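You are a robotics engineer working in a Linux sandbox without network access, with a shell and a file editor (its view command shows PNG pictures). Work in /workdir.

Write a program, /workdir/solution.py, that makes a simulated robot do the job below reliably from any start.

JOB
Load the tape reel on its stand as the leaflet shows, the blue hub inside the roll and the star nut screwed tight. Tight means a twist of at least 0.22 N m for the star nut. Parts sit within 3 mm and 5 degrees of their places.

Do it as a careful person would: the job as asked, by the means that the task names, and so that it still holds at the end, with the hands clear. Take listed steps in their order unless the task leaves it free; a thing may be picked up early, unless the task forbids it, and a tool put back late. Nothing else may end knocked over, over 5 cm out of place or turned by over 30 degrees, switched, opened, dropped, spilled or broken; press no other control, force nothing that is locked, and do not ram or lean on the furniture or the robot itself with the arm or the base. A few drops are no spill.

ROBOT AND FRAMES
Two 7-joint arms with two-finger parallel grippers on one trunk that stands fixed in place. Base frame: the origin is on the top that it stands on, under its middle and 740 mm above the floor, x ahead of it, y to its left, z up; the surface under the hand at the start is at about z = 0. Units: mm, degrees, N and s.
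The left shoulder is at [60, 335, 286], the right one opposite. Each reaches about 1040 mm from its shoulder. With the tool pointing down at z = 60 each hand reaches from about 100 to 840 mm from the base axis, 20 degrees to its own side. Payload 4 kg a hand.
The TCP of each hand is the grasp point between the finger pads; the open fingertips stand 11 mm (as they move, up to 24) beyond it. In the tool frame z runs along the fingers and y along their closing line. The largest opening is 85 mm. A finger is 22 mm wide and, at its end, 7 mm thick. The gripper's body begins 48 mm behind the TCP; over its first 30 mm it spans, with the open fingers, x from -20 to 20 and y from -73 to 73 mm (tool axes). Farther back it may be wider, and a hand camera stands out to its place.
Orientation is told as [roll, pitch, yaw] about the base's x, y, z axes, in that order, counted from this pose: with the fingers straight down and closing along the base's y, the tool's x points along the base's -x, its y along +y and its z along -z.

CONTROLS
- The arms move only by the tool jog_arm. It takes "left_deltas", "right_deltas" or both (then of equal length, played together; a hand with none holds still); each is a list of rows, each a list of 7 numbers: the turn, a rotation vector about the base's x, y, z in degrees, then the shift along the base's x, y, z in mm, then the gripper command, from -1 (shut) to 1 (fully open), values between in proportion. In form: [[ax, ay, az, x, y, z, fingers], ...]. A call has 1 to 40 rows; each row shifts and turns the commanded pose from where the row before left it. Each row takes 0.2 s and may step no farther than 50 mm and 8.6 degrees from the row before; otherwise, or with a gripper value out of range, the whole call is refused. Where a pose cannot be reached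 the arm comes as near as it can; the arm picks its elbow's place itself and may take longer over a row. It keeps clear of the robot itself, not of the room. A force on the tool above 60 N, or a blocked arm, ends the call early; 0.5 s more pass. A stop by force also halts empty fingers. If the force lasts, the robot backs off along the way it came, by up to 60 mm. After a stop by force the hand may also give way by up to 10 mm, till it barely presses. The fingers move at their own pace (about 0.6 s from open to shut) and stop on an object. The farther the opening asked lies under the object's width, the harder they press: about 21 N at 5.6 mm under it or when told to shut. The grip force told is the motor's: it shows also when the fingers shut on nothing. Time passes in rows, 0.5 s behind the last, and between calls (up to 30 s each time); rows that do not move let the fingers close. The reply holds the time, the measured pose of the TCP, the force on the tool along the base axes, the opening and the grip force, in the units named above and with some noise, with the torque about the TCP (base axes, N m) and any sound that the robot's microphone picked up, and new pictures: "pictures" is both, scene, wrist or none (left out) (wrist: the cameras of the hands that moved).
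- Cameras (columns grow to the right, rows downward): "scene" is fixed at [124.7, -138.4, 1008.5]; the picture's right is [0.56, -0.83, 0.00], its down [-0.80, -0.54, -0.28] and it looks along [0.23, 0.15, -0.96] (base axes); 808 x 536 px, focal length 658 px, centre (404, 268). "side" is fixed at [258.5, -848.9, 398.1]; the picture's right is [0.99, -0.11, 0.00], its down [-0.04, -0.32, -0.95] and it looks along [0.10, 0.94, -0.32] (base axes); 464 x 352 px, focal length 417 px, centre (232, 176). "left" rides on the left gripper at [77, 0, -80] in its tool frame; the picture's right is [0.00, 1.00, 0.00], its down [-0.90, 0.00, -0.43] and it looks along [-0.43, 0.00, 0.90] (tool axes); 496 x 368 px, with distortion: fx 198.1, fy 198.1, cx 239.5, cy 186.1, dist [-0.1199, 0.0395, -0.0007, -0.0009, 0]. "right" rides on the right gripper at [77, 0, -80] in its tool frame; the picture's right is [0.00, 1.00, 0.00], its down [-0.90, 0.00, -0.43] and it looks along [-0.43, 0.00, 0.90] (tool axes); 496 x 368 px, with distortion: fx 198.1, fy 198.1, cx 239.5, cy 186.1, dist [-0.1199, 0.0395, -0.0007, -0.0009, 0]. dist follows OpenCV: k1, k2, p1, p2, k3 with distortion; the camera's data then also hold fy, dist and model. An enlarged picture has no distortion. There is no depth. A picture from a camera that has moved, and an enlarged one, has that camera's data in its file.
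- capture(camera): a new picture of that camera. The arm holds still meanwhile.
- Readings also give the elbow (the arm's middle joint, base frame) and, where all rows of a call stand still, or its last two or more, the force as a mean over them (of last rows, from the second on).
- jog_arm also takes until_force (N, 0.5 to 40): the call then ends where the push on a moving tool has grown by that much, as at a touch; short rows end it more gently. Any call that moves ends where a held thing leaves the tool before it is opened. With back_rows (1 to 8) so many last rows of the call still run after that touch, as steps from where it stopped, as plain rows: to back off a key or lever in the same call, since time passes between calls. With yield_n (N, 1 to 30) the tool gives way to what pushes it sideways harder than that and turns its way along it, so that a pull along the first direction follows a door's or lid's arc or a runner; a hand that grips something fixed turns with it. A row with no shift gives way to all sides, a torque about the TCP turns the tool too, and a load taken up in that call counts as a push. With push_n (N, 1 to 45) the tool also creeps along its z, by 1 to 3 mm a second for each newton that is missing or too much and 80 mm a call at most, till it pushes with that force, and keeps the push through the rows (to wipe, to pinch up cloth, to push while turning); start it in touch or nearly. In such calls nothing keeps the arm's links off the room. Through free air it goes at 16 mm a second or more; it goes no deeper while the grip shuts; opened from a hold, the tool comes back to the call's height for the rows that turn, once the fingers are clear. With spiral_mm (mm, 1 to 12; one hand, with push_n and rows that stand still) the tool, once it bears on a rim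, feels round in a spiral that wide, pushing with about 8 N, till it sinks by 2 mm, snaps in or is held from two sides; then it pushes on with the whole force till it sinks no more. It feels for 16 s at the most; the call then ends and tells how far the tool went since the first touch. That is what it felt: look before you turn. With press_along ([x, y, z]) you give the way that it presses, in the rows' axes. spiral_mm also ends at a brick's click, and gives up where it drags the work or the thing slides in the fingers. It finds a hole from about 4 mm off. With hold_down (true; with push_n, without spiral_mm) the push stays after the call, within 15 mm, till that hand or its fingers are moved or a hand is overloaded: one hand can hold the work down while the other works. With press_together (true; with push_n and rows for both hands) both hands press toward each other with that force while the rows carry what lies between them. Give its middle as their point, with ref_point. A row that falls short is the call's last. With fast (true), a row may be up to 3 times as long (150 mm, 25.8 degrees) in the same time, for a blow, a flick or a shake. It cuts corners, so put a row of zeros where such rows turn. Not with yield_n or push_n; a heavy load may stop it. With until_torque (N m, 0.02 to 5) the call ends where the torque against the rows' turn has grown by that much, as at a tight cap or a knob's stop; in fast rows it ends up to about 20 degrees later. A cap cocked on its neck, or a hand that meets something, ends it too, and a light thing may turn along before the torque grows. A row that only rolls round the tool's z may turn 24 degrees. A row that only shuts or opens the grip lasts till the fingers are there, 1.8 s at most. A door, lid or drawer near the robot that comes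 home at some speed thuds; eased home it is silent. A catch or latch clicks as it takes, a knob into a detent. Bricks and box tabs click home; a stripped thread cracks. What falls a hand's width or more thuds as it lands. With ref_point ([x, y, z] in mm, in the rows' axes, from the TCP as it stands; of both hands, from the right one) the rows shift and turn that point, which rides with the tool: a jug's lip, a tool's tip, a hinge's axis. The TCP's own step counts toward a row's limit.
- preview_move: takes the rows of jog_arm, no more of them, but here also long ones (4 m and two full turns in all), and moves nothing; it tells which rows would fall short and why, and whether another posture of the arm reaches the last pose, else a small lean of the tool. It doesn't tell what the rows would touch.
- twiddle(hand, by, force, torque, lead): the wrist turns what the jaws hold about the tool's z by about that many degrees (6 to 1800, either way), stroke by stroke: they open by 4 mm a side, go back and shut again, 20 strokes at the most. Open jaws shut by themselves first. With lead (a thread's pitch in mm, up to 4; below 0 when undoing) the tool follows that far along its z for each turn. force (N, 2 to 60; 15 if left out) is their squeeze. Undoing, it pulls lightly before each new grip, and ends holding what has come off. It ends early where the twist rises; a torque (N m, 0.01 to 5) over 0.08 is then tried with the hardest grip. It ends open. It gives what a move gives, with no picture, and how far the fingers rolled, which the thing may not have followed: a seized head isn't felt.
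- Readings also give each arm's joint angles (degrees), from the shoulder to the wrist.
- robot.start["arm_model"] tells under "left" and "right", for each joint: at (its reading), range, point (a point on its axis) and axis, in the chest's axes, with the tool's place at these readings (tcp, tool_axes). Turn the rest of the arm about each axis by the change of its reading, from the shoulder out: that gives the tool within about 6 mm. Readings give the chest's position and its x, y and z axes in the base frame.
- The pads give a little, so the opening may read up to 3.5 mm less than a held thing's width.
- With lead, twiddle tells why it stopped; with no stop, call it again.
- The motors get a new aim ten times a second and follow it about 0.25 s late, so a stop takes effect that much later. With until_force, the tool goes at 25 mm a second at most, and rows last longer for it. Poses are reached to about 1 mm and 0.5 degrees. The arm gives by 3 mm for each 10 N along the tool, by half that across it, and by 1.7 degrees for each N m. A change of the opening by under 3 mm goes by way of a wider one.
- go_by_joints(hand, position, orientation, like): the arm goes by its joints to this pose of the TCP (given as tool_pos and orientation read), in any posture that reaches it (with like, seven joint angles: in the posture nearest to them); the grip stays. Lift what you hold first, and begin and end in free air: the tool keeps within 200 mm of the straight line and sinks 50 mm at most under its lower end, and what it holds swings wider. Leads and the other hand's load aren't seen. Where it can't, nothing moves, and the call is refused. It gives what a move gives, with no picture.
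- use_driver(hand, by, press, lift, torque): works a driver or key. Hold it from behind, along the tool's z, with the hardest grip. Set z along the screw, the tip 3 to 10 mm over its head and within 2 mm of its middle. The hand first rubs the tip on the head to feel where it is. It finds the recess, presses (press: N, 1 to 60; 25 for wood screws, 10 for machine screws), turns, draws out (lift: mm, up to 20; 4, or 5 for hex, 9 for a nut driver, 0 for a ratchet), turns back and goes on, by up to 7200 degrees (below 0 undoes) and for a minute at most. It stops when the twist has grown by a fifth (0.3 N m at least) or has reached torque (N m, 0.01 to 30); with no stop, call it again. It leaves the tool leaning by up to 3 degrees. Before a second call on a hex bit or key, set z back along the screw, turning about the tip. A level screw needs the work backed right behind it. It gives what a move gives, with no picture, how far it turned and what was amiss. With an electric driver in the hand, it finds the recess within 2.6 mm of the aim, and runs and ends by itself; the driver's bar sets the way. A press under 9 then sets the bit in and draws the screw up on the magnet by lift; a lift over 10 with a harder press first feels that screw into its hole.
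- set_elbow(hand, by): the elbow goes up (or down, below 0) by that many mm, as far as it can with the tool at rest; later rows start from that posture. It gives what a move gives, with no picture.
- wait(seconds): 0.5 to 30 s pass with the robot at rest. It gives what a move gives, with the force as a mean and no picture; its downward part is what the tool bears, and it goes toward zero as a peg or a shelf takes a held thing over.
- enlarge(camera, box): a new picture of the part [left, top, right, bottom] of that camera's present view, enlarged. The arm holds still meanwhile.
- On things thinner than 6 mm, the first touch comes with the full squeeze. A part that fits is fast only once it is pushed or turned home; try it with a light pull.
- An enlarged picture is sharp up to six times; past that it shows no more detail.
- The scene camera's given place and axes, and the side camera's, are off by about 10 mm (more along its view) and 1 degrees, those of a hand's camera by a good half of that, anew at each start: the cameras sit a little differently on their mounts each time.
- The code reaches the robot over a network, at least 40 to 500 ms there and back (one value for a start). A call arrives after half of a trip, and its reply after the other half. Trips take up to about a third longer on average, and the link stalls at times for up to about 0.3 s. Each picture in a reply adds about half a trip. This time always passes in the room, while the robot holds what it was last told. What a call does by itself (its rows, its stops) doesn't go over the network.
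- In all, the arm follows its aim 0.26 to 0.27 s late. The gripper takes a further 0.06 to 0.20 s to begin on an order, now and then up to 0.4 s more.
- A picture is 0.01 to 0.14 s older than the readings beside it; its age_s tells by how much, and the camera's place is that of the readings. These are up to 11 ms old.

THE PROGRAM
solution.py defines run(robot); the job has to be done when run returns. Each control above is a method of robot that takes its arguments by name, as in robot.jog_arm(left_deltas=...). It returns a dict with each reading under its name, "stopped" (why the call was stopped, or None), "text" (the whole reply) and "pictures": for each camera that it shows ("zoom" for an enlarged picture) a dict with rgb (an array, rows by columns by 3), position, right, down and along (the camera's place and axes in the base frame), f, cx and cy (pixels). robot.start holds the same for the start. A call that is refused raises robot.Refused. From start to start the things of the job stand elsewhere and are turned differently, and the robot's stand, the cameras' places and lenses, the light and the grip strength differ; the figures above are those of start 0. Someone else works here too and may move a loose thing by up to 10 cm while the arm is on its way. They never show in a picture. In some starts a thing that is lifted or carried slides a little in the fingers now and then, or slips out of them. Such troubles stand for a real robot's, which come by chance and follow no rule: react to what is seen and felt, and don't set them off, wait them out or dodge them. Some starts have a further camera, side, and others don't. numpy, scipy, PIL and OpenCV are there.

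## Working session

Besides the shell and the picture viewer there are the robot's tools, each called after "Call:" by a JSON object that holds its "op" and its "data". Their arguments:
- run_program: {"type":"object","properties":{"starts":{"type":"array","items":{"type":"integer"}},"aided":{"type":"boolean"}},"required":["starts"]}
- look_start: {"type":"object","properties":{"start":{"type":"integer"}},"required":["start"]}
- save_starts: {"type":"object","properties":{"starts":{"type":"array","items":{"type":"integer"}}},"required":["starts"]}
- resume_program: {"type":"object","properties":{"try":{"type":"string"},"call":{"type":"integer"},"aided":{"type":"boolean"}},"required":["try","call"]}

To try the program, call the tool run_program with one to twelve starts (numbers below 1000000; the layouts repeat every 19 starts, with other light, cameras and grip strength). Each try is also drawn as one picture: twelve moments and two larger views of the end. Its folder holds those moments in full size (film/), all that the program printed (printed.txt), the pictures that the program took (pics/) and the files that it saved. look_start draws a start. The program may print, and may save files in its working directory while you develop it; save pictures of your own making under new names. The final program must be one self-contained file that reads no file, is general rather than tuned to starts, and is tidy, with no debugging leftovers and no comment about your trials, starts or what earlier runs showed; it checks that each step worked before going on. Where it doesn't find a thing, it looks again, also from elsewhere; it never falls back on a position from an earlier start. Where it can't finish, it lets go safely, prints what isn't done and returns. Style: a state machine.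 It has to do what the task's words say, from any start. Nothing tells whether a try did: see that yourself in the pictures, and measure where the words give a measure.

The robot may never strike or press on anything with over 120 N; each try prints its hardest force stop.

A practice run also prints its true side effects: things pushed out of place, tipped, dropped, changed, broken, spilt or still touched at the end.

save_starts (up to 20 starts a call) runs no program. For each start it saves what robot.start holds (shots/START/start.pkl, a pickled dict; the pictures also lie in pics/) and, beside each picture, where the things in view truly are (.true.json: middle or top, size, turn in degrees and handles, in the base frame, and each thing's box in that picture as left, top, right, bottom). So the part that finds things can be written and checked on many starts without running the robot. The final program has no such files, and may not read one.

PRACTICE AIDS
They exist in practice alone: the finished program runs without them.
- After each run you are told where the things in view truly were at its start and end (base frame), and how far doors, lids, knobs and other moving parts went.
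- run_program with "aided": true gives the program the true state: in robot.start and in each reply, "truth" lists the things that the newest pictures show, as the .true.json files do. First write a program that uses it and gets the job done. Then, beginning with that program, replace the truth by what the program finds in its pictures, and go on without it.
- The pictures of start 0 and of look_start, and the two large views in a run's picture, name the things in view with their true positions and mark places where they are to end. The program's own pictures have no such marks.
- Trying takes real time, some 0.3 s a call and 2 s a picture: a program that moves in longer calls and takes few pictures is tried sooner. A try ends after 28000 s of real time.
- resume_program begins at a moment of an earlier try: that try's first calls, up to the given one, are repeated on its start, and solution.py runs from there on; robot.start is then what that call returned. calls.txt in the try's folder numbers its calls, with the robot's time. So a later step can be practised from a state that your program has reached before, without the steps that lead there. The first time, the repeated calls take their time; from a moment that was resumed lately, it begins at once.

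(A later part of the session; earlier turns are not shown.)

```bash
cd /workdir && sed -n 1,520p solution.py
```

```text
"""Load the tape reel on its stand and tighten the star nut.

Lengths are in mm, angles in degrees and forces in N, all in the base frame unless told otherwise.
A part's pose is [x, y, z, tilt about x, tilt about y, yaw] of the middle of its underside.
"""
import copy
from dataclasses import dataclass, replace
from enum import Enum, auto

import cv2
import numpy as np
from scipy.optimize import least_squares
from scipy.spatial.transform import Rotation

# --------------------------------------------------------------------- the work

PLATE_HALF, PLATE_TOP = (60.0, 45.0), 12.0      # the stand's plate
SOCKET_HALF, SOCKET_Z = (49.0, 34.0), 14.6      # the sockets of its four screws
SPINDLE_RADIUS, SPINDLE_TOP = 6.0, 100.5
SHOULDER_RADIUS, SHOULDER_TOP = 20.0, 30.0
THREAD_PITCH = 1.75
TIGHT = 0.35                                    # N m, well over the 0.22 asked for
LOBE_CIRCLE, LOBE_RADIUS = 17.5, 6.5            # the star nut's lobes
WINDOW_CIRCLE, WINDOW_RADIUS = 46.0, 11.2       # the white flange's windows
LEAFLET_TOP = 265.0


@dataclass(frozen=True)
class Part:
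    name: str
    colour: str
    face: tuple        # inner radius, outer radius and height of its main face
    radius: float
    height: float
    rims: tuple        # radius, height and number of points (few, if faint) of each circle seen from above
    width: float       # opening of the fingers that hold it
    tip: float         # height of the fingertips over its underside
    entry: float       # height of its underside where it meets what guides it
    seat: float        # height of its underside on the stand
    wall: tuple = ()   # heights of the lower and upper edge of its outer wall or its lobes

    @property
    def bore(self):
        return min(rim[0] for rim in self.rims)

    def posts(self, xy, z):
        """Its face and its boss as upright cylinders: (xy, radius, top)."""
        return [(xy, self.radius, z + self.face[2]), (xy, self.width / 2, z + self.height)]


CORK = Part("cork ring", "cork", (9, 22, 10), 24, 10, ((24, 10, 72), (6.2, 9.7, 40)), 48, 2.5, 100.5, 30, (0.8, 10))
GREY = Part("grey flange", "pale", (22, 63, 3), 66, 16,
            ((65.8, 3.3, 72), (14.6, 15.2, 18), (6.3, 15.6, 48)), 30, 5.5, 100.5, 40)
ROLL = Part("tape roll", "red", (43, 54, 20), 56, 20,
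            ((56, 19.2, 72), (41, 20.3, 72), (37.9, 20.3, 72)), 53, 5.0, 47, 43, (1.3, 20))
HUB = Part("blue hub", "blue", (17, 35, 20), 37.5, 34,
           ((37.2, 20.5, 72), (15, 33.5, 24), (6.1, 34, 40)), 30, 22.5, 87, 43, (3.5, 20))
WHITE = Part("white flange", "pale", (59, 64, 3), 66, 16,
             ((66, 3.5, 72), (22, 15.7, 24), (15.1, 16.2, 72)), 44, 5.5, 77, 63)
COLLAR = Part("thrust collar", "pale", (9, 20, 12), 22, 12,
              ((21.75, 11.9, 72), (6.55, 11.8, 40)), 44, 2.5, 100.5, 79, (0.8, 12))
NUT = Part("star nut", "neutral", (8, 18, 20), 24, 22, ((6.35, 21.1, 40),), 43, 8.0, 100.5, 91, (9, 19.5))
ORDER = (CORK, GREY, ROLL, HUB, WHITE, COLLAR, NUT)

# The parts that may land upside down if they fall, as they look and are gripped then.
OVERTURNED = {
    HUB: replace(HUB, face=(17, 35, 34), rims=((37.4, 31, 72), (15, 33.4, 72)), width=75, tip=17, wall=(14.2, 31)),
    NUT: replace(NUT, face=(8, 18, 14), rims=((11.1, 22, 40), (7.3, 22.6, 40)), width=22, tip=14.5, wall=(3.3, 13.8))}
LOBED = (NUT, OVERTURNED[NUT])
STARS = (WHITE, *LOBED)                         # these look alike only every 60 degrees


def unit(angle):
    a = np.radians(angle)
    return np.stack([np.cos(a), np.sin(a)], -1)


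def azimuth(v):
    return float(np.degrees(np.arctan2(v[1], v[0])))


def at(xy, z):
    xy = np.asarray(xy, float)[..., :2]
    return np.concatenate([xy, np.broadcast_to(np.asarray(z, float), xy.shape[:-1])[..., None]], -1)


def norm(v):
    return float(np.linalg.norm(v))


def apart(a, b):
    """The level distance between places."""
    return np.linalg.norm(np.asarray(a, float)[..., :2] - np.asarray(b, float)[..., :2], axis=-1)


def turn(rotvec):
    return Rotation.from_rotvec(rotvec, degrees=True).as_matrix()


def hand_axes(yaw, lean=0.0, roll=0.0):
    """The hand's own frame: z runs up the fingers, y along their closing line, -x to the camera."""
    return Rotation.from_euler("xyz", [roll, lean, yaw], degrees=True).as_matrix()


def fingertips(gap):
    """How far the fingertips stand beyond the TCP at this opening."""
    return float(np.interp(gap, (0, 18, 30, 48, 60, 72, 85), (24, 24.3, 23.7, 21.5, 19, 15.6, 11)))


# ----------------------------------------------------------------------- vision

CAMERA_PLACE = np.array([-77.0, 0.0, 80.0])     # in the hand's frame
CAMERA_AXES = np.array([[0.0, 0.902, 0.432], [1.0, 0.0, 0.0], [0.0, 0.432, -0.902]])


class Camera:
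    """Where a picture was taken from; a hand's camera also has a mount error and fingers in view."""

    def __init__(self, picture, mount=np.zeros(6), gap=None):
        self.given = (np.array(picture["position"], float),
                      np.stack([picture["right"], picture["down"], picture["along"]], 1))
        self.f = float(picture["f"])
        self.centre = np.array([picture["cx"], picture["cy"]]) - 0.5
        self.size = np.array(picture["rgb"].shape[1::-1])
        self.dist = picture.get("dist")
        self.gap = gap
        self.posts = []                 # upright cylinders that may hide something: (xy, radius, top)
        self.hand = self.given[1] @ CAMERA_AXES.T
        self.tcp = self.given[0] - self.hand @ CAMERA_PLACE
        self.remount(mount)

    def remount(self, mount):
        """Correct the given camera by a shift and a turn in its own axes."""
        position, axes = self.given
        self.position = position + axes @ mount[:3]
        self.axes = axes @ turn(mount[3:])

    def from_hand(self):
        """The same, with all places told in the hand's frame."""
        other = copy.copy(self)
        other.position, other.axes = (self.position - self.tcp) @ self.hand, self.hand.T @ self.axes
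        other.shows = lambda points: self.shows(self.tcp + points @ self.hand.T)
        return other

    def project(self, points):
        local = (np.asarray(points, float) - self.position) @ self.axes
        s = np.clip(local[..., :2] / np.maximum(local[..., 2:], 1e-3), -3, 3)
        if self.dist is not None:
            k1, k2, p1, p2, k3 = self.dist
            x, y = s[..., 0], s[..., 1]
            r2 = x * x + y * y
            gain = 1 + r2 * (k1 + r2 * (k2 + r2 * k3))
            s = np.stack([x * gain + 2 * p1 * x * y + p2 * (r2 + 2 * x * x),
                          y * gain + 2 * p2 * x * y + p1 * (r2 + 2 * y * y)], -1)
        return self.centre + self.f * s

    def shows(self, points):
        """Which points lie in the picture, and not behind the hand's fingers or a post."""
        pixels = self.project(points)
        seen = np.all((pixels > 1) & (pixels < self.size - 2), -1)
        if self.gap is not None:
            eye = (self.position - self.tcp) @ self.hand
            rays = (points - self.position) @ self.hand
            for x in (-12.0, 0.0, 12.0):
                share = np.minimum((x - eye[0]) / np.maximum(rays[..., 0], 1e-3), 1)
                p = eye + share[..., None] * rays
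                beside = (np.abs(p[..., 1]) > self.gap / 2 - 1.5) & (p[..., 2] > -fingertips(self.gap) - 2)
                seen &= ~((p[..., 0] > -12.5) & (beside | (p[..., 2] > 35)))
        for xy, radius, top in self.posts:
            rays = self.position - points
            nearest = np.sum((xy[:2] - points[..., :2]) * rays[..., :2], -1) / apart(rays, (0, 0)) ** 2
            share = np.clip(nearest, 0, np.maximum(top - points[..., 2], 0) / rays[..., 2])
            seen &= (apart(points + share[..., None] * rays, xy) > radius + 1.5) | (points[..., 2] > top)
        return seen

    def scale(self, point):
        """Pixels for each mm at that point."""
        return self.f / max((np.asarray(point) - self.position) @ self.axes[:, 2], 1.0)


class View(Camera):
    """A picture with its camera. Its tint is log(blue/red), log(blue/green) and log(brightness),
    each less that of the table."""

    def __init__(self, picture, mount=np.zeros(6), gap=None):
        super().__init__(picture, mount, gap)
        soft = cv2.GaussianBlur(picture["rgb"].astype(np.float32), (0, 0), 0.8) + 8
        red, green, blue = cv2.split(np.log(soft))
        tint = cv2.merge([blue - red, blue - green, np.log(soft.mean(2))])
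        bluish = (tint[..., 0] > 0.22) & (tint[..., 1] > 0.03) & (tint[..., 1] < 0.3) & (tint[..., 2] > 4)
        table = np.median(tint[bluish], 0) if bluish.mean() > 0.02 else (0.41, 0.15, 5.0)
        self.tint = tint - np.float32(table)

    def blank(self, points, radius):
        """Leave out what lies in and behind balls round these points."""
        for point in points:
            if self.scale(point) * radius < self.size[1] / 2:
                middle = tuple(int(x) for x in self.project(point))
                cv2.circle(self.tint, middle, int(radius * self.scale(point)), (np.nan,) * 3, -1)

    def sample(self, pixels):
        """The tint at a 2-D array of pixels."""
        return cv2.remap(self.tint, pixels.astype(np.float32), None, cv2.INTER_LINEAR, borderMode=cv2.BORDER_REPLICATE)

    def colours(self, points):
        """For each colour class, which of the points (a 2-D array of them) show it."""
        u, v, light = np.moveaxis(self.sample(self.project(points)), -1, 0)
        neutral = (u < -0.21) & (u > -0.72) & (v > -0.36) & (v < 0.02)
        classes = {"table": (u >= -0.21) & (v < 0.12) & (v > -0.13) & (light > -0.75),
                   "blue": (u > -0.05) & (v >= 0.12),
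                   "red": (u <= -0.65) & (v > -0.24),
                   "cork": (u <= -0.72) & (v <= -0.3),
                   "neutral": neutral | ((light < -0.75) & (u < 0) & (u > -0.72)),
                   "pale": neutral & (light > -0.45),
                   "dark": light < -0.38,
                   "any": np.isfinite(light)}
        seen = self.shows(points)
        return {name: (mask & seen).astype(np.float32) for name, mask in classes.items()}


def ground_grid(centre, half, pitch):
    steps = pitch * np.arange(-np.ceil(half / pitch), np.ceil(half / pitch) + 1)
    return np.stack(np.meshgrid(centre[0] + steps, centre[1] + steps, indexing="ij"), -1)


def spread(image, kernel):
    """The mean of an image under a kernel, at every place."""
    return cv2.filter2D(image, -1, (kernel / kernel.sum()).astype(np.float32), borderType=cv2.BORDER_CONSTANT)


def ring_mean(image, inner, outer, pitch):
    r = apart(ground_grid((0, 0), outer, pitch), (0, 0))
    return spread(image, (r >= inner) & (r <= outer))


def peak(score):
    return np.unravel_index(score.argmax(), score.shape)


def find_part(view, part, centre, half):
    """Places within half of centre where the part's colour lies in its shape, best first: (score, xy)."""
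    pitch = 2.0 if part.radius < 30 or half < 200 else 3.0
    grid = ground_grid(centre, half + part.radius + 20, pitch)
    colours = view.colours(at(grid, part.face[2]))

    def share(colour, inner, outer):
        seen = ring_mean(colours["any"], inner, outer, pitch)
        return ring_mean(colours[colour], inner, outer, pitch) / np.maximum(seen, 0.75)

    fill = share(part.colour, *part.face[:2])
    around = share("table", part.radius + 5, part.radius + 16)
    score = fill + 0.3 * around - 0.5 * share(part.colour, part.radius + 2, part.radius + 9)
    valid = (fill > 0.55) & (around > 0.3)
    if part in (GREY, WHITE):
        windows = share("table", WINDOW_CIRCLE - 6, WINDOW_CIRCLE + 6)
        valid &= (windows < 0.12) & (fill > 0.75) if part is GREY else (windows > 0.15) & (windows < 0.6)
        valid &= share(part.colour, 24, 32) > 0.6
    if part in (COLLAR, NUT):
        dark = np.minimum(share("dark", 11, 22), 0.3)
        score -= dark if part is COLLAR else 0.3 - dark
        valid &= (around > 0.5) & (share("table", 13, 17) < 0.2)
    score[~valid | (apart(grid, centre) > half)] = 0
    matches = []
    while score.max() > 0.6 and len(matches) < 8:
        matches.append((float(score.max()), grid[peak(score)]))
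        score[apart(grid, matches[-1][1]) < part.radius + 15] = 0
    return matches


def outline(part, pose, eye):
    """Points on the edges of a part that show from eye, and their outward normals, in its own frame."""
    eye = pose_axes(pose).T @ (eye - pose[:3])
    pieces = []

    def arc(centre, radius, angles, near, far):
        out = unit(angles)
        xy = np.asarray(centre) + radius * out
        pieces.append(np.c_[at(xy, np.where(np.sum((eye[:2] - xy) * out, 1) > 0, near, far)), at(out, 0)])

    for radius, z, count in part.rims:
        arc((0, 0), radius, np.arange(count) * 360 / count, z, z)
    if part.wall and part not in LOBED:
        angles = np.arange(0, 360, 5.0)
        wall_seen = (unit(angles) @ eye[:2] - part.radius) / norm(eye) * part.wall[1]
        arc((0, 0), part.radius, angles[wall_seen > 2.0], part.wall[0], part.wall[0])
    for angle in range(0, 360, 60):
        if part in LOBED:
            arc(LOBE_CIRCLE * unit(angle), LOBE_RADIUS, angle + np.arange(-60, 61, 10.0), *part.wall)
        if part is WHITE:
            arc(WINDOW_CIRCLE * unit(angle), WINDOW_RADIUS, np.arange(0, 360, 20.0), 3.0, 3.0)
    return np.hsplit(np.vstack(pieces), 2)


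def level_pose(xy, z=0.0):
    return np.r_[xy[:2], z, 0.0, 0.0, 0.0]


def is_tilted(pose):
    return bool(np.any(pose[3:5]))


def slopes(pose, yaw):
    """How far a part's axis leans as a hand at that yaw would, and how far it leans along the closing line."""
    x, y, z = hand_axes(yaw).T @ pose_axes(pose)[:, 2]
    return float(np.degrees(np.arctan2(x, z))), float(np.degrees(np.arcsin(y)))


def pose_axes(pose):
    pose = np.asarray(pose)
    return turn(pose[..., 3:6] * (1, 1, 0)) @ turn(pose[..., 3:6] * (0, 0, 1))


def placed(points, pose):
    """Points of a part at one pose, or at each of several."""
    return points @ np.swapaxes(pose_axes(pose), -1, -2) + np.asarray(pose)[..., None, :3]


def contrast(view, part, poses, width, stride=1):
    """How much of the part's outline has a change of tint across it, for each of the poses."""
    points, normals = (rows[::stride] for rows in outline(part, poses[len(poses) // 2], view.position))
    outer, inner = (view.sample(view.project(placed(points + side * normals, poses))) for side in (width, -width))
    seen = view.shows(placed(points, poses))
    change = np.minimum(np.linalg.norm(outer - inner, axis=-1) / 0.25, 1)
    return np.sum(change * seen, 1) / np.maximum(seen.sum(1), 0.6 * len(points))


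def find_edges(view, points, normals, reach):
    """The nearest strong edge within reach (mm) across each point: its pixel, normal and validity."""
    pixels = view.project(points)
    along = view.project(points + 0.1 * np.cross((0, 0, 1), normals)) - pixels
    along /= np.linalg.norm(along, axis=1, keepdims=True) + 1e-9
    across = along[:, ::-1] * (1, -1)
    span = max(reach * view.scale(points.mean(0)), 2.0)
    steps = np.linspace(-span - 1, span + 1, 2 * int(2 * span + 2) + 1)
    line = pixels[:, None] + steps[None, :, None] * across[:, None]
    profile = sum(view.sample(line + side * along[:, None]) for side in (-1.5, 0, 1.5)) / 3
    strength = np.linalg.norm(profile[:, 2:] - profile[:, :-2], axis=2)
    left, mid, right = strength[:, :-2], strength[:, 1:-1], strength[:, 2:]
    peaks = np.minimum(mid, 0.12) * (mid >= left) * (mid > right) * np.exp(-0.5 * (steps[2:-2] / span) ** 2)
    rows, best = np.arange(len(points)), peaks.argmax(1)
    a, b, c = left[rows, best], mid[rows, best], right[rows, best]
    shift = steps[best + 2] + (steps[1] - steps[0]) * np.clip(0.5 * (a - c) / (a - 2 * b + c - 1e-9), -1, 1)
    return pixels + shift[:, None] * across, across, peaks[rows, best] > 0.015


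def fit_outline(view, part, pose, slack, reaches=(2.5, 1.5, 1.2)):
    """Move a part's outline onto the picture's edges.

    slack tells how far each number of the pose may stray (0: not at all).
    Returns the pose and the share of the outline that lies on an edge.
    """
    start, pose, slack = np.array(pose, float), np.array(pose, float), np.array(slack, float)
    free = slack > 0
    share = 0.0
    for reach in reaches:
        local, normals = outline(part, pose, view.position)
        points = placed(local, pose)
        scale = view.scale(points.mean(0))
        seen = view.shows(points)
        pixels, across, found = find_edges(view, points, normals @ pose_axes(pose).T, reach)
        use = seen & found
        if use.sum() < 15:
            return start, 0.0

        def misfit(values):
            pose[free] = values
            gaps = np.sum((view.project(placed(local[use], pose)) - pixels[use]) * across[use], 1)
            return np.r_[gaps / scale, 0.3 * (values - start[free]) / slack[free]]

        result = least_squares(misfit, pose[free], loss="cauchy", f_scale=max(reach / 4, 0.5 / scale), max_nfev=15)
        gaps = misfit(result.x)[:use.sum()]
        share = np.sum(np.abs(gaps) < max(0.65, 0.8 / scale)) / max(seen.sum(), 0.6 * len(seen))
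    return pose, float(share)


def match_outline(view, part, pose, changes, slack):
    """Try a pose with all combinations of the changes to its six numbers, and refine the likeliest."""
    poses = pose + np.stack(np.meshgrid(*changes, indexing="ij"), -1).reshape(-1, 6)
    score = contrast(view, part, poses, 1.0)
    fits = [fit_outline(view, part, pose, slack)]
    for _ in range(3):
        best = poses[score.argmax()]
        fits.append(fit_outline(view, part, best, slack))
        score[np.linalg.norm((poses - best) / (3, 3, 5, 9, 9, 12), axis=1) < 1] = 0
    return max(fits, key=lambda fit: fit[1])


def leeway(part, guess):
    """The slack for refining a guess; a level one stays level and keeps its height."""
    return 9, 9, *np.multiply((4, 6, 6), is_tilted(guess)), 20 * (part in STARS)


def locate(view, part, guess):
    """The pose of a part that lies near a guess, and how well it fits."""
    near = np.arange(-9, 9.1, 1.5)
    changes = (near, near, 0, 0, 0, np.arange(0, 60, 7.5) if part in STARS else 0)
    return match_outline(view, part, guess, changes, leeway(part, guess))


def has_colour(view, part, poses):
    """At which of the poses the part's face would lie on its colour in the picture."""
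    ring = at(np.mean(part.face[:2]) * unit(np.arange(0, 360, 20)), part.face[2] + 0.5)
    colours = view.colours(placed(ring, np.atleast_2d(poses)))
    return colours[part.colour].sum(1) > 0.4 * np.maximum(colours["any"].sum(1), 9)


def likeliest(view, part, poses):
    """Of many poses, a few unlike ones at which the picture has the part's colour and outline, best first."""
    poses = poses[has_colour(view, part, poses)]
    if part in STARS:
        poses = np.vstack([poses + (0, 0, 0, 0, 0, yaw) for yaw in range(0, 60, 15)])
    score = np.zeros(len(poses))
    tiles = np.floor(poses[:, :2] / 30) @ (1, 1000)
    for tile in np.unique(tiles):
        score[tiles == tile] = contrast(view, part, poses[tiles == tile], 2.2, 3)
    fits = []
    while len(fits) < 25 and score.any():
        best = poses[score.argmax()]
        fits.append(fit_outline(view, part, best, leeway(part, best), (4.0, 2.5, 1.5, 1.2)))
        score[np.linalg.norm((poses - best)[:, :5] / (6, 6, 6, 10, 10), axis=1) < 1] = 0
    chosen = []
    for pose, share in sorted(fits, key=lambda fit: is_tilted(fit[0]) * 0.08 - fit[1]):
        if share > 0.5 and all(norm((pose - other)[:5]) > 6 for other in chosen):
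            chosen.append(pose)
    return chosen[:3]


def locate_on_spindle(view, part, seat):
    """The pose of a level part that is on the spindle at or over its seat, and how well it fits."""
    heights = np.arange(0, SPINDLE_TOP + 2 - part.seat, 1.5)
    changes = (0, 0, heights, 0, 0, np.arange(0, 60, 7.5) if part in STARS else 0)
    return match_outline(view, part, seat, changes, (0.3, 0.3, 5, 0, 0, 20 * (part in STARS)))


def in_sight(view, part, pose):
    """The share of a part's outline that nothing known hides."""
    return float(view.shows(placed(outline(part, pose, view.position)[0], pose)).mean())


def find_stand(view, centre, half, yaws=range(0, 180, 6)):
    """The likeliest place of the stand's plate, a pale rectangle on the table: (x, y, yaw, quality)."""
    pitch = 3.0
    grid = ground_grid(centre, half + 90, pitch)
    colours = view.colours(at(grid, PLATE_TOP))
    offsets = ground_grid((0, 0), 90, pitch)
    best = (0, 0, 0, 0)
    for yaw in yaws:
        beyond = np.max(np.abs(offsets @ unit([yaw, yaw + 90]).T) - PLATE_HALF, -1)
        rim = spread(colours["pale"], (beyond < -2) & (beyond > -16))
        corners = spread(colours["pale"], (beyond < -2) & (apart(offsets, (0, 0)) > 58))
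        around = spread(colours["table"], (beyond > 3) & (beyond < 14))
        score = np.minimum(rim, corners) * (0.3 + 0.7 * around)
        if score.max() > best[3]:
            best = (*grid[peak(score)], yaw, score.max())
    return np.array(best)


def socket_points(stand):
    corners = np.array([(1, 1), (1, -1), (-1, -1), (-1, 1)]) * SOCKET_HALF
    return at(stand[:2] + corners @ unit([stand[2], stand[2] + 90]), SOCKET_Z)


def find_sockets(view, stand, reach):
    """The pixels of the dark sockets within reach of where the stand's screws should be, by their index."""
    found = {}
    pitch = 0.25
    for index, point in enumerate(socket_points(stand)):
        grid = at(ground_grid(point, 13, pitch), SOCKET_Z)
        light = view.sample(view.project(grid))[..., 2]
        depth = ring_mean(light, 2.8, 4.0, pitch) - ring_mean(light, 0, 2.0, pitch)
        depth[apart(grid, point) > reach] = 0
        if depth.max() < 0.2 or not view.shows(point):
            continue
        middle, level = grid[peak(depth)], np.exp(light)
        for _ in range(3):
            r = apart(grid, middle)
            floor, head = np.median(level[r < 1.2]), np.percentile(level[(r > 2.8) & (r < 3.8)], 30)
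            weight = np.clip((head - level) / max(head - floor, 1e-3) - 0.3, 0, 0.4) * (r < 3.3) + 1e-9
            middle = np.tensordot(weight, grid, 2) / weight.sum()
        found[index] = view.project(middle)
    return found


def calibrate(views, stand):
    """The hand camera's mount and the stand's place that best explain the sockets in some pictures.

    Each fit tells better where to look for the sockets. Returns the last one with its typical misfit in mm.
    """
    spreads = np.array([6, 6, 6, 0.7, 0.7, 0.7])

    def misfit(values, sightings):
        points = socket_points(values[6:])
        gaps = [np.zeros(2)]
        for view, sockets in sightings:
            view.remount(values[:6])
            gaps += [(view.project(points[i]) - pixel) / view.scale(points[i]) for i, pixel in sockets.items()]
        return np.r_[np.ravel(gaps), 0.08 * values[:6] / spreads]

    values = np.r_[np.zeros(6), stand[:3]]
    limits = np.r_[7 * spreads, 60, 60, 15]
    bounds = (values - limits, values + limits)
    for count, reach in ((2, 7.5), (len(views), 7.5), (len(views), 3.5)):
        sightings = []
        for view in views[:count]:
            view.remount(values[:6])
            guess = values[6:] if reach < 5 else find_stand(view, values[6:], 30, values[8] + np.arange(-4, 5, 2))
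            sightings.append((view, find_sockets(view, guess, reach)))
        for loss in ("linear", "soft_l1", "cauchy"):
            values = least_squares(misfit, values, bounds=bounds, loss=loss, f_scale=0.25, args=(sightings,)).x
    gaps = np.abs(misfit(values, sightings)[:-6])
    return values[:6], values[6:], float(np.percentile(gaps, 80)) if len(gaps) > 28 else np.inf


# ----------------------------------------------------------------------- motion

UPPER_ARM, FOREARM, WRIST_TO_TCP = 420.8, 314.4, 309.5
WRIST_RANGE = (268.0, 690.0)                    # level distance from the shoulder
SHUT, OPEN = 0.0, 85.0
PARK_Z, TRAVEL_Z, LOOK_Z = 390.0, 320.0, 145.0
```

```bash
cd /workdir && sed -n 520,980p solution.py
```

```text
class Trouble(Exception):
    """A step did not work out; resume is the state to go on with, where that is plain."""

    def __init__(self, text, resume=None):
        super().__init__(text)
        self.resume = resume


class Arm:
    """One arm with its gripper and camera.

    The wrist can't turn through the yaw that puts the camera toward the shoulder, so yaws are
    kept between the arm's heading and the heading plus 360 degrees. The lean is a turn about the
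    closing line that points the fingers toward the camera's side.
    """

    def __init__(self, robot, side):
        self.robot, self.side = robot, side
        self.sign = 1 if side == "left" else -1
        self.shoulder = np.array([60.0, 333.0 * self.sign, 286.0])
        self.mount = np.zeros(6)
        self.bias = np.zeros(3)         # from the tool's readings to the camera's
        self.overhang = 0.0             # how much farther out from the fingers the camera is said to sit
        self.spindle = None             # where this arm's camera puts it
        self.opening = OPEN
        self.read(robot.start, trust=1.0)

    def read(self, reply, trust=0.3):
        """Take in the readings, and draw the believed commanded pose toward the measured one."""
        def get(name):
            return np.array(reply[f"{self.side}_{name}"], float)

        self.position, self.force = get("tool_pos") + self.bias, get("contact_force")
        roll, lean, yaw = get("orientation")
        self.axes = hand_axes(yaw, lean, roll)
        self.gap, self.elbow = float(get("finger_gap")), get("elbow")
        self.stopped = reply.get("stopped")
        if trust == 1.0 or self.stopped:
            self.aim, self.aim_axes = self.position.copy(), self.axes.copy()
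            self.yaw, self.lean = self.facing(self.position, yaw), float(lean)
        else:
            self.aim = self.aim + trust * (self.position - self.aim)
            slip = Rotation.from_matrix(self.axes @ self.aim_axes.T).as_rotvec(degrees=True)
            self.aim_axes = turn(trust * slip) @ self.aim_axes
        return reply

    def heading(self, xy):
        return azimuth(np.asarray(xy)[:2] - self.shoulder[:2])

    def facing(self, xy, yaw):
        """The same yaw, counted within the wrist's range at that place."""
        return self.heading(xy) + (yaw - self.heading(xy)) % 360

    def easy_yaw(self, xy, margin=70.0):
        """The yaw nearest to the present one that is within margin of the wrist's middle there."""
        middle = self.heading(xy) + 180
        return float(np.clip(self.yaw, middle - margin, middle + margin))

    def reaches(self, xy, yaw, lean):
        wrist = np.asarray(xy)[..., :2] + WRIST_TO_TCP * np.sin(np.radians(lean)) * unit(yaw)
        radius = apart(wrist, self.shoulder)
        return (radius >= WRIST_RANGE[0]) & (radius <= WRIST_RANGE[1])

    def best_lean(self, xy, yaw, wanted):
        """The lean nearest to the wanted one with which the hand gets to a place, or None."""
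        leans = sorted(range(-40, 57, 2), key=lambda lean: abs(lean - wanted))
        return next((float(lean) for lean in leans if self.reaches(xy, yaw, lean)), None)

    def limbs(self):
        """Points along the arm, from its foot to the hand."""
        wrist = self.position + self.axes[:, 2] * WRIST_TO_TCP
        joints = [at(self.shoulder, 0), self.shoulder, self.elbow, wrist, self.position]
        return np.vstack([np.linspace(a, b, 14) for a, b in zip(joints, joints[1:])])

    def posture(self, position, yaw):
        """Joint angles for an upright hand, with the elbow straight over the line to the wrist."""
        wrist = position + (0, 0, WRIST_TO_TCP) - self.shoulder
        span = norm(wrist)

        def angle(a, b, opposite):
            return np.degrees(np.arccos(np.clip((a * a + b * b - opposite ** 2) / (2 * a * b), -1, 1)))

        upper = np.degrees(np.arctan2(norm(wrist[:2]), wrist[2])) - angle(UPPER_ARM, span, FOREARM)
        elbow = 180 - angle(UPPER_ARM, FOREARM, span)
        heading = azimuth(wrist)
        return [-self.sign * heading, upper, 0.0, elbow, 0.0, 180 - upper - elbow,
                self.sign * (180 - (yaw - heading) % 360)]

    def jog(self, rows, trust=0.3, **options):
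        rows = [[float(x) for x in row] + [self.opening / 42.5 - 1] for row in rows]
        return self.read(self.robot.jog_arm(**{f"{self.side}_deltas": rows}, **options), trust)

    def move(self, position, yaw=None, lean=None, step=30.0, feel=None, again=True):
        """Go straight to a pose. With feel (N), stop at a touch and return True if there was one."""
        position, origin = np.asarray(position, float), self.aim.copy()
        yaws = (self.yaw, self.yaw if yaw is None else yaw)
        leans = (self.lean, self.lean if lean is None else lean)
        swing = np.hypot(yaws[1] - yaws[0], leans[1] - leans[0])
        count = int(np.ceil(max(norm(position - origin) / step, swing / 7, 1)))
        speeds = np.r_[0.3, 0.7, np.ones(count - 2), 0.7, 0.3, 0] if step >= 10 and count >= 3 else np.ones(count)
        shares = np.cumsum(speeds) / speeds.sum()
        for first in range(0, len(shares), 40):
            rows = []
            for share in shares[first:first + 40]:
                self.yaw, self.lean = np.interp(share, (0, 1), yaws), np.interp(share, (0, 1), leans)
                place, axes = origin + share * (position - origin), hand_axes(self.yaw, self.lean)
                rotvec = Rotation.from_matrix(axes @ self.aim_axes.T).as_rotvec(degrees=True)
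                rows.append([*(rotvec * min(1, 8.5 / max(norm(rotvec), 1e-6))), *(place - self.aim)])
                self.aim, self.aim_axes = place, turn(rows[-1][:3]) @ self.aim_axes
            reply = self.jog(rows, **({"until_force": feel} if feel else {}))
            if self.stopped:
                if feel:
                    return True
                raise Trouble(f"the {self.side} arm was stopped: {self.stopped}")
        back = (origin - position) / max(norm(origin - position), 1)
        if feel and self.force @ back > feel + 1:
            return True
        if not feel and norm(self.force) > 15:
            self.jog([[0, 0, 0, *back * min(25, norm(origin - position))]], trust=1.0)
            raise Trouble(f"the {self.side} hand met something")
        if norm(self.position - position) > 10:
            if not again:
                self.read(reply, trust=1.0)
                raise Trouble(f"the {self.side} arm fell short of {position.round()}")
            self.read(self.robot.set_elbow(hand=self.side, by=200), trust=1.0)
            return self.move(position, yaws[1], leans[1], step, feel, again=False)
        return False

    def to_height(self, z, **options):
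        return self.move(at(self.aim, z), **options)

    def settle(self, position, across=0.6, height=1.0, **options):
        """Go to a place and correct until the measured pose is that close to it."""
        touched = self.move(position, **options)
        for _ in range(4):
            error = position - self.position
            if touched or (norm(error[:2]) < across and abs(error[2]) < height):
                break
            touched = self.move(self.aim + 0.75 * error, **options)
        return touched

    def circle_down(self, centre, radius, depth, feel):
        """Wind round an upright line while sinking slowly from a point on it, until a touch."""
        steps = np.arange(1, 33)
        path = centre + at(radius * np.minimum(steps / 4, 1)[:, None] * unit(45 * steps), -depth * steps / 32)
        shifts = np.diff(np.vstack([self.aim, path]), axis=0)
        self.aim = path[-1]
        self.jog(np.c_[np.zeros((32, 3)), shifts], until_force=feel)

    def swing_to(self, position, yaw):
        """Go through free air by the joints, which also sets the elbow upright."""
        try:
            reply = self.robot.go_by_joints(hand=self.side, position=position.tolist(),
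                                            orientation=[0.0, 0.0, float((yaw + 180) % 360 - 180)],
                                            like=[float(q) for q in self.posture(position, yaw)])
        except self.robot.Refused:
            self.move(position, self.facing(position, yaw), 0.0)
            return
        self.read(reply, trust=1.0)
        if self.stopped or norm(self.position - position) > 10:
            raise Trouble(f"the {self.side} arm didn't get to {position.round()}")

    def raise_elbow(self):
        """Bring the elbow back up if it has drifted sideways, where a wall may be."""
        if abs((self.elbow - self.shoulder)[:2] @ unit(self.heading(self.position) + 90)) > 70:
            self.read(self.robot.set_elbow(hand=self.side, by=200), trust=0.0)

    def grip(self, opening):
        self.opening = opening
        self.jog([[0] * 6], trust=0.0)

    def view_of(self, picture, posts):
        view = View(picture, self.mount, self.gap)
        view.tcp, view.posts = view.tcp + self.overhang * view.hand[:, 0], posts
        return view

    def look(self, posts=()):
        return self.view_of(self.robot.capture(camera=self.side)["pictures"][self.side], posts)

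    def look_closely(self, point, radius, posts=()):
        """An enlarged picture of what lies within radius of a point, perhaps behind some posts."""
        right, down, along = (self.axes @ CAMERA_AXES).T
        camera = Camera(dict(self.robot.start["pictures"][self.side], right=right, down=down, along=along,
                             position=self.position + self.axes @ CAMERA_PLACE), self.mount)
        half = np.clip(radius * camera.scale(point) / camera.size[1], 1 / 12, 0.49) * camera.size
        middle = np.clip(camera.project(point), half + 1, camera.size - half - 1)
        box = [int(round(x)) for x in (*(middle - half), *(middle + half))]
        return self.view_of(self.robot.enlarge(camera=self.side, box=box)["pictures"]["zoom"], posts)


def hand_points(opening):
    """Points on the outside of the fingers, the gripper and its camera, in the hand's frame."""
    tips = fingertips(opening)
    levels = [(11, opening / 2 + 7, -tips), (11, opening / 2 + 16, 22 - tips), (20, opening / 2 + 33, 44 - tips),
              (20, 73, 48), (40, 73, 80)]
    points = [(x * a, y * b, z) for x, y, z in levels for a in (-1, 1) for b in (-1, -0.5, 0, 0.5, 1)]
    return np.array(points + [(x, y, 71) for x in (-100, -84, -67, 55) for y in (-20, 0, 20)], float)


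# -------------------------------------------------------------------- the table

def clearance(points, post):
    xy, radius, top = post
    return np.maximum(apart(points, xy) - radius, points[:, 2] - top).min()


def ways(start, ends):
    """Points along the straight ways from one place to several."""
    return np.linspace(np.broadcast_to(start[:2], ends.shape), ends, 24)


class Table:
    """What is known of the table: the stand, the loose parts, the bare top and the tall things."""

    PITCH = 5.0
    GRID = ground_grid((450, 50), 650, PITCH)
    ROBOT_FEET = np.array([(0.0, 0.0), (60.0, 333.0), (60.0, -333.0)])

    def __init__(self):
        self.stand = None
        self.loaded = []
        self.places = {}
        self.bare = np.zeros(self.GRID.shape[:2], bool)
        self.to_tall = np.full(self.GRID.shape[:2], 500.0)

    def chart(self, view):
        """Learn the bare top and the distance to large things, such as the leaflet, from an overview."""
        def disc(radius):
            return (apart(ground_grid((0, 0), radius, self.PITCH), (0, 0)) <= radius).astype(np.uint8)

        colours = view.colours(at(self.GRID, 0))
        self.bare |= colours["table"] > 0
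        things = np.uint8(colours["neutral"] + colours["red"] + colours["cork"] + colours["blue"] > 0)
        tall = cv2.morphologyEx(cv2.morphologyEx(things, cv2.MORPH_CLOSE, disc(10)), cv2.MORPH_OPEN, disc(80))
        outside, inside = (cv2.distanceTransform(mask, cv2.DIST_L2, 5) for mask in (1 - tall, tall))
        self.to_tall = np.minimum(self.PITCH * (outside - inside), 500)

    def read_map(self, image, xy):
        index = np.round((np.asarray(xy)[..., :2] - self.GRID[0, 0]) / self.PITCH).astype(int)
        index = np.clip(index, 0, len(image) - 1)
        return image[index[..., 0], index[..., 1]]

    def sightings(self, view, part, centre, half):
        """Where a picture seems to show the part, leaving out the robot and the other things."""
        for score, xy in find_part(view, part, centre, half):
            on_other = any(apart(xy, place) < other.radius for other, place in self.places.items()
                           if other.radius > part.radius + 5)
            if (not on_other and apart(xy, self.stand) > 62 and xy[0] > 0
                    and apart(xy, self.ROBOT_FEET).min() > 80 and self.read_map(self.to_tall, xy) > -10):
                yield score, xy

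    def note(self, view, centre, half, drift=140):
        """Take the places of loose parts from a picture: new ones, and those within drift of the known."""
        for part in sorted(set(ORDER) - set(self.loaded), key=lambda part: (-part.radius, part.name)):
            for score, xy in self.sightings(view, part, centre, half):
                if score > 1.15 and apart(xy, self.places.get(part, xy)) <= drift:
                    self.places[part] = xy
                    break

    def is_taken(self, part, pose):
        """Whether a part of like colour is known to lie at that pose, so that a fit there has mistaken it."""
        others = {other: at(place, 0) for other, place in self.places.items() if other is not part}
        others.update({other: at(self.stand, other.seat) for other in self.loaded})
        return any(norm(pose[:3] - place) < 10 for other, place in others.items() if other.colour == part.colour)

    def stack_radius(self):
        return max(radius for _, radius, _ in self.stack())

    def stack(self):
        """The spindle and what sits on it, as upright cylinders: (xy, radius, top)."""
        return ([(self.stand, SPINDLE_RADIUS, SPINDLE_TOP), (self.stand, SHOULDER_RADIUS, SHOULDER_TOP)]
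                + [post for part in self.loaded for post in part.posts(self.stand, part.seat)])

    def loose(self, but):
        return [post for part, place in self.places.items() if part is not but for post in part.posts(place, 0)]

    def posts(self, but):
        """The stand, its load and the loose parts but one, as upright cylinders."""
        return [(self.stand, norm(PLATE_HALF), SOCKET_Z)] + self.stack() + self.loose(but)

    def resting_poses(self, part, centre, half):
        """The ways in which the part can come to rest on the table and the other things near a place."""
        pitch = 4.0
        offsets = ground_grid((0, 0), part.radius, pitch)
        grid = ground_grid(centre, half + offsets.max(), pitch)
        plate = np.all(np.abs((grid - self.stand[:2]) @ unit([self.stand[2], self.stand[2] + 90]).T) < PLATE_HALF, -1)
        ground = np.max([plate * PLATE_TOP] + [(apart(grid, xy) < radius) * top
                                               for xy, radius, top in self.stack() + self.loose(part)], 0)
        windows = np.lib.stride_tricks.sliding_window_view(ground, offsets.shape[:2])
        places = grid[len(offsets) // 2:, len(offsets) // 2:][:len(windows), :len(windows)]
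        poses = []
        for tilt in [(0, 0)] + [a * unit(b) for a in range(8, 57, 8) for b in np.arange(0, 360, 360 / (4 + a // 2))]:
            axis = turn((*tilt, 0))[:, 2]
            rise = -offsets @ axis[:2] / axis[2]
            radius = np.linalg.norm(at(offsets, rise), axis=-1)
            under = (radius <= part.radius) & (radius > part.bore + 1)
            z = (windows[..., under] - rise[under]).max(-1)
            poses.append(np.dstack([at(places, z), np.broadcast_to((*tilt, 0), (*z.shape, 3))]))
        poses = np.array(poses)
        return poses[poses[..., 2] < poses[..., 2].min(0) + 5]

    def crowding(self, points, but):
        """A cost that rises steeply as the points come near anything but that part."""
        gaps = [clearance(points, post) for post in self.posts(but) + [(xy, 55, 300) for xy in self.ROBOT_FEET]]
        gaps.append(np.min(self.read_map(self.to_tall, points) + np.minimum(points[:, 2], LEAFLET_TOP) / 2) - 15)
        return float(np.sum(np.clip(20 - np.array(gaps), 0, 40) ** 3) / 250)

    def height_over(self, part, start, end, hand):
        """How high the part must be carried on a straight way; hand is the hand's points, told from the part."""
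        way = np.linspace(start[:2], end[:2], 40)
        tops = [0.0]
        for xy, radius, top in self.posts(part):
            if apart(way, xy).min() < radius + part.radius + 6:
                tops.append(top)
            tops.extend(top - hand[apart(way[:, None] + hand[:, :2], xy).min(0) < radius + 8, 2])
        return 10.0 + max(tops)

    def way_costs(self, part, start, ends):
        """The lengths of the straight ways to some places; a stretch over or close by something counts many times."""
        way = ways(start, ends)
        over = np.any([apart(way, xy) < radius + part.radius for xy, radius, _ in self.posts(part)], 0)
        narrow = (self.read_map(self.to_tall, way) < 115) | (apart(way, self.ROBOT_FEET[0]) < 140)
        return apart(ends, start) * (1 + 4 * over.mean(0) + 40 * narrow.mean(0))

    def free_spots(self, part, room):
        """Places on the bare top where the part has that much room all round."""
        spots = self.GRID[::2, ::2].reshape(-1, 2)
        fine = self.read_map(ring_mean(np.float32(self.bare), 0, part.radius + 15, self.PITCH), spots) > 0.7
        fine &= (self.read_map(self.to_tall, spots) > part.radius + 45) & (apart(spots, self.stand) < 400)
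        fine &= self.read_map(cv2.dilate(np.uint8(self.bare), np.ones((5, 5))), spots) > 0
        fine &= apart(spots, self.ROBOT_FEET[0]) > 170
        for xy, radius, _ in self.posts(part):
            fine &= apart(spots, xy) > radius + part.radius + room
        return spots[fine]


# ---------------------------------------------------------------------- the job

CARRY_OVER = SPINDLE_TOP + 9                    # height of a part's underside over the stand
SEAT_TOLERANCE = 5.0
HUB_CHAMFER = 3.0                               # from this far off, the hub still draws the roll to the middle
HOLD_NOISE = 2.2                                # how much two sightings of an unchanged hold may differ
PROBES = np.array([(0, 0), (0, 0), (2, 0), (-2, 0), (0, 1.5), (0, -1.5)])    # along the hand's x and y
STROKE = 120.0                                  # a turn that leaves the nut's lobes lying as before
SIGHT_LINE = np.linspace(CAMERA_PLACE, (0, 0, -20), 8)
TIPPING = (-48.0, 63.0)                         # the hand's first and last lean in turning a part over
TIPPING_LANE = np.array([(x, y, max(abs(x) - 130, 0) / 2)       # the underside of the hand and wrist meanwhile
                         for x in range(-320, 381, 35) for y in (-60, 0, 60)])


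class State(Enum):
    SURVEY = auto()
    FIND = auto()
    GRASP = auto()
    SET_DOWN = auto()
    TURN_OVER = auto()
    CARRY = auto()
    THREAD = auto()
    SEAT = auto()
    SCREW = auto()
    VERIFY = auto()
    RECOVER = auto()
    FINISH = auto()
    DONE = auto()


class Job:
    """The state machine: each state is a method that returns the next state."""

    SETBACKS_PER_PART = 12

    def __init__(self, robot):
        self.robot = robot
        self.arms = [Arm(robot, "left"), Arm(robot, "right")]
        self.arm = None                 # the arm at work; the other one is parked
        self.table = Table()
        self.scene_shift = np.zeros(3)  # from the fixed camera's given place to its true one
        self.part = ORDER[0]            # the present part, as it looks the way it lies
        self.pose = None                # of the present part, where it lies
        self.hold = None                # of the present part in the hand's frame, while it is held
        self.tight = False
        self.setbacks = 0
        self.grips = []                 # the arm and yaw of each grip tried on the present part
        self.cramped = None             # the arm that last found no room to turn a part over

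    def run(self):
        state = State.SURVEY
        while state is not State.DONE:
            if self.setbacks > self.SETBACKS_PER_PART:
                state = State.FINISH
            try:
                state = getattr(self, state.name.lower())()
            except (Trouble, self.robot.Refused) as trouble:
                print(f"{state.name.lower()}: {trouble}")
                self.setbacks += 1
                state = State.DONE if state is State.FINISH else getattr(trouble, "resume", None) or State.RECOVER
        missing = [part.name for part in ORDER if part not in self.table.loaded]
        print("Not done: " + ", ".join(missing) if missing else "The reel is loaded and the star nut is tight.")

    # ---- arms

    def other(self, arm):
        return self.arms[arm is self.arms[0]]

    def parking(self, arm):
        y = 0.0 if self.table.stand is None else self.table.stand[1]
        return np.array([255, arm.sign * max(320, arm.sign * y + 265), PARK_Z])

    def park(self, arm):
        place = self.parking(arm)
        if norm(arm.position - place) > 10:
            if arm is self.arm:
                self.over_stand(TRAVEL_Z)
            arm.to_height(PARK_Z)
            arm.swing_to(place, arm.heading(place) + 180)
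        if arm is self.arm:
            self.arm = None

    def use(self, arm):
        if arm is not self.arm:
            if self.arm:
                self.park(self.arm)
            self.arm = arm
            self.over_stand(TRAVEL_Z)

    def over_stand(self, z, yaw=None):
        """Bring the empty hand upright over the stand."""
        arm, stand = self.arm, self.table.stand
        if arm.aim[2] < LOOK_Z - 5:
            arm.to_height(LOOK_Z)
        if arm.aim[2] < z and apart(arm.aim, stand) > 60:
            arm.move(at(stand, arm.aim[2]), arm.easy_yaw(stand), 0.0)
        arm.move(at(stand, z), arm.easy_yaw(stand) if yaw is None else yaw, 0.0)
        arm.raise_elbow()

    def plan(self, pose):
        """The arm, yaw and lean with which the hand best gets at the present part."""
        part, table, choices = self.part, self.table, []
        points = hand_points(self.approach_opening())
        for arm in self.arms:
            middle = arm.heading(pose) + 180
            first = middle - 120 + ((pose[5] - middle) % 60 if part is NUT else 0)
            for yaw in np.arange(first, middle + 121, 60 if part is NUT else 5):
                along, across = slopes(pose, yaw)
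                lean = arm.best_lean(pose, yaw, along)
                if lean is not None:
                    place, axes = self.grip_place(pose, yaw, lean), hand_axes(yaw, lean)
                    blind = min(clearance(place + SIGHT_LINE @ axes.T, post) for post in table.stack()) < 12
                    tried = sum(arm is other and abs(yaw - before) < 25 for other, before in self.grips[1:])
                    cost = (table.crowding(place + points @ axes.T, part)
                            + (2.0 if part is ROLL else 0.6) * abs(lean - along) + across ** 2 / 2
                            + abs(yaw - middle) / 40 + 6 * blind + 3 * (arm is not self.arm) + 4 * tried
                            + 50 * (arm is self.cramped and part not in ORDER)
                            + 100 * (not self.clear_of_other_hand(arm, pose)))
                    choices.append((cost, arm, yaw, lean))
        if not choices:
            raise Trouble(f"the {part.name} is out of reach")
        return min(choices, key=lambda choice: choice[0])[1:]
```

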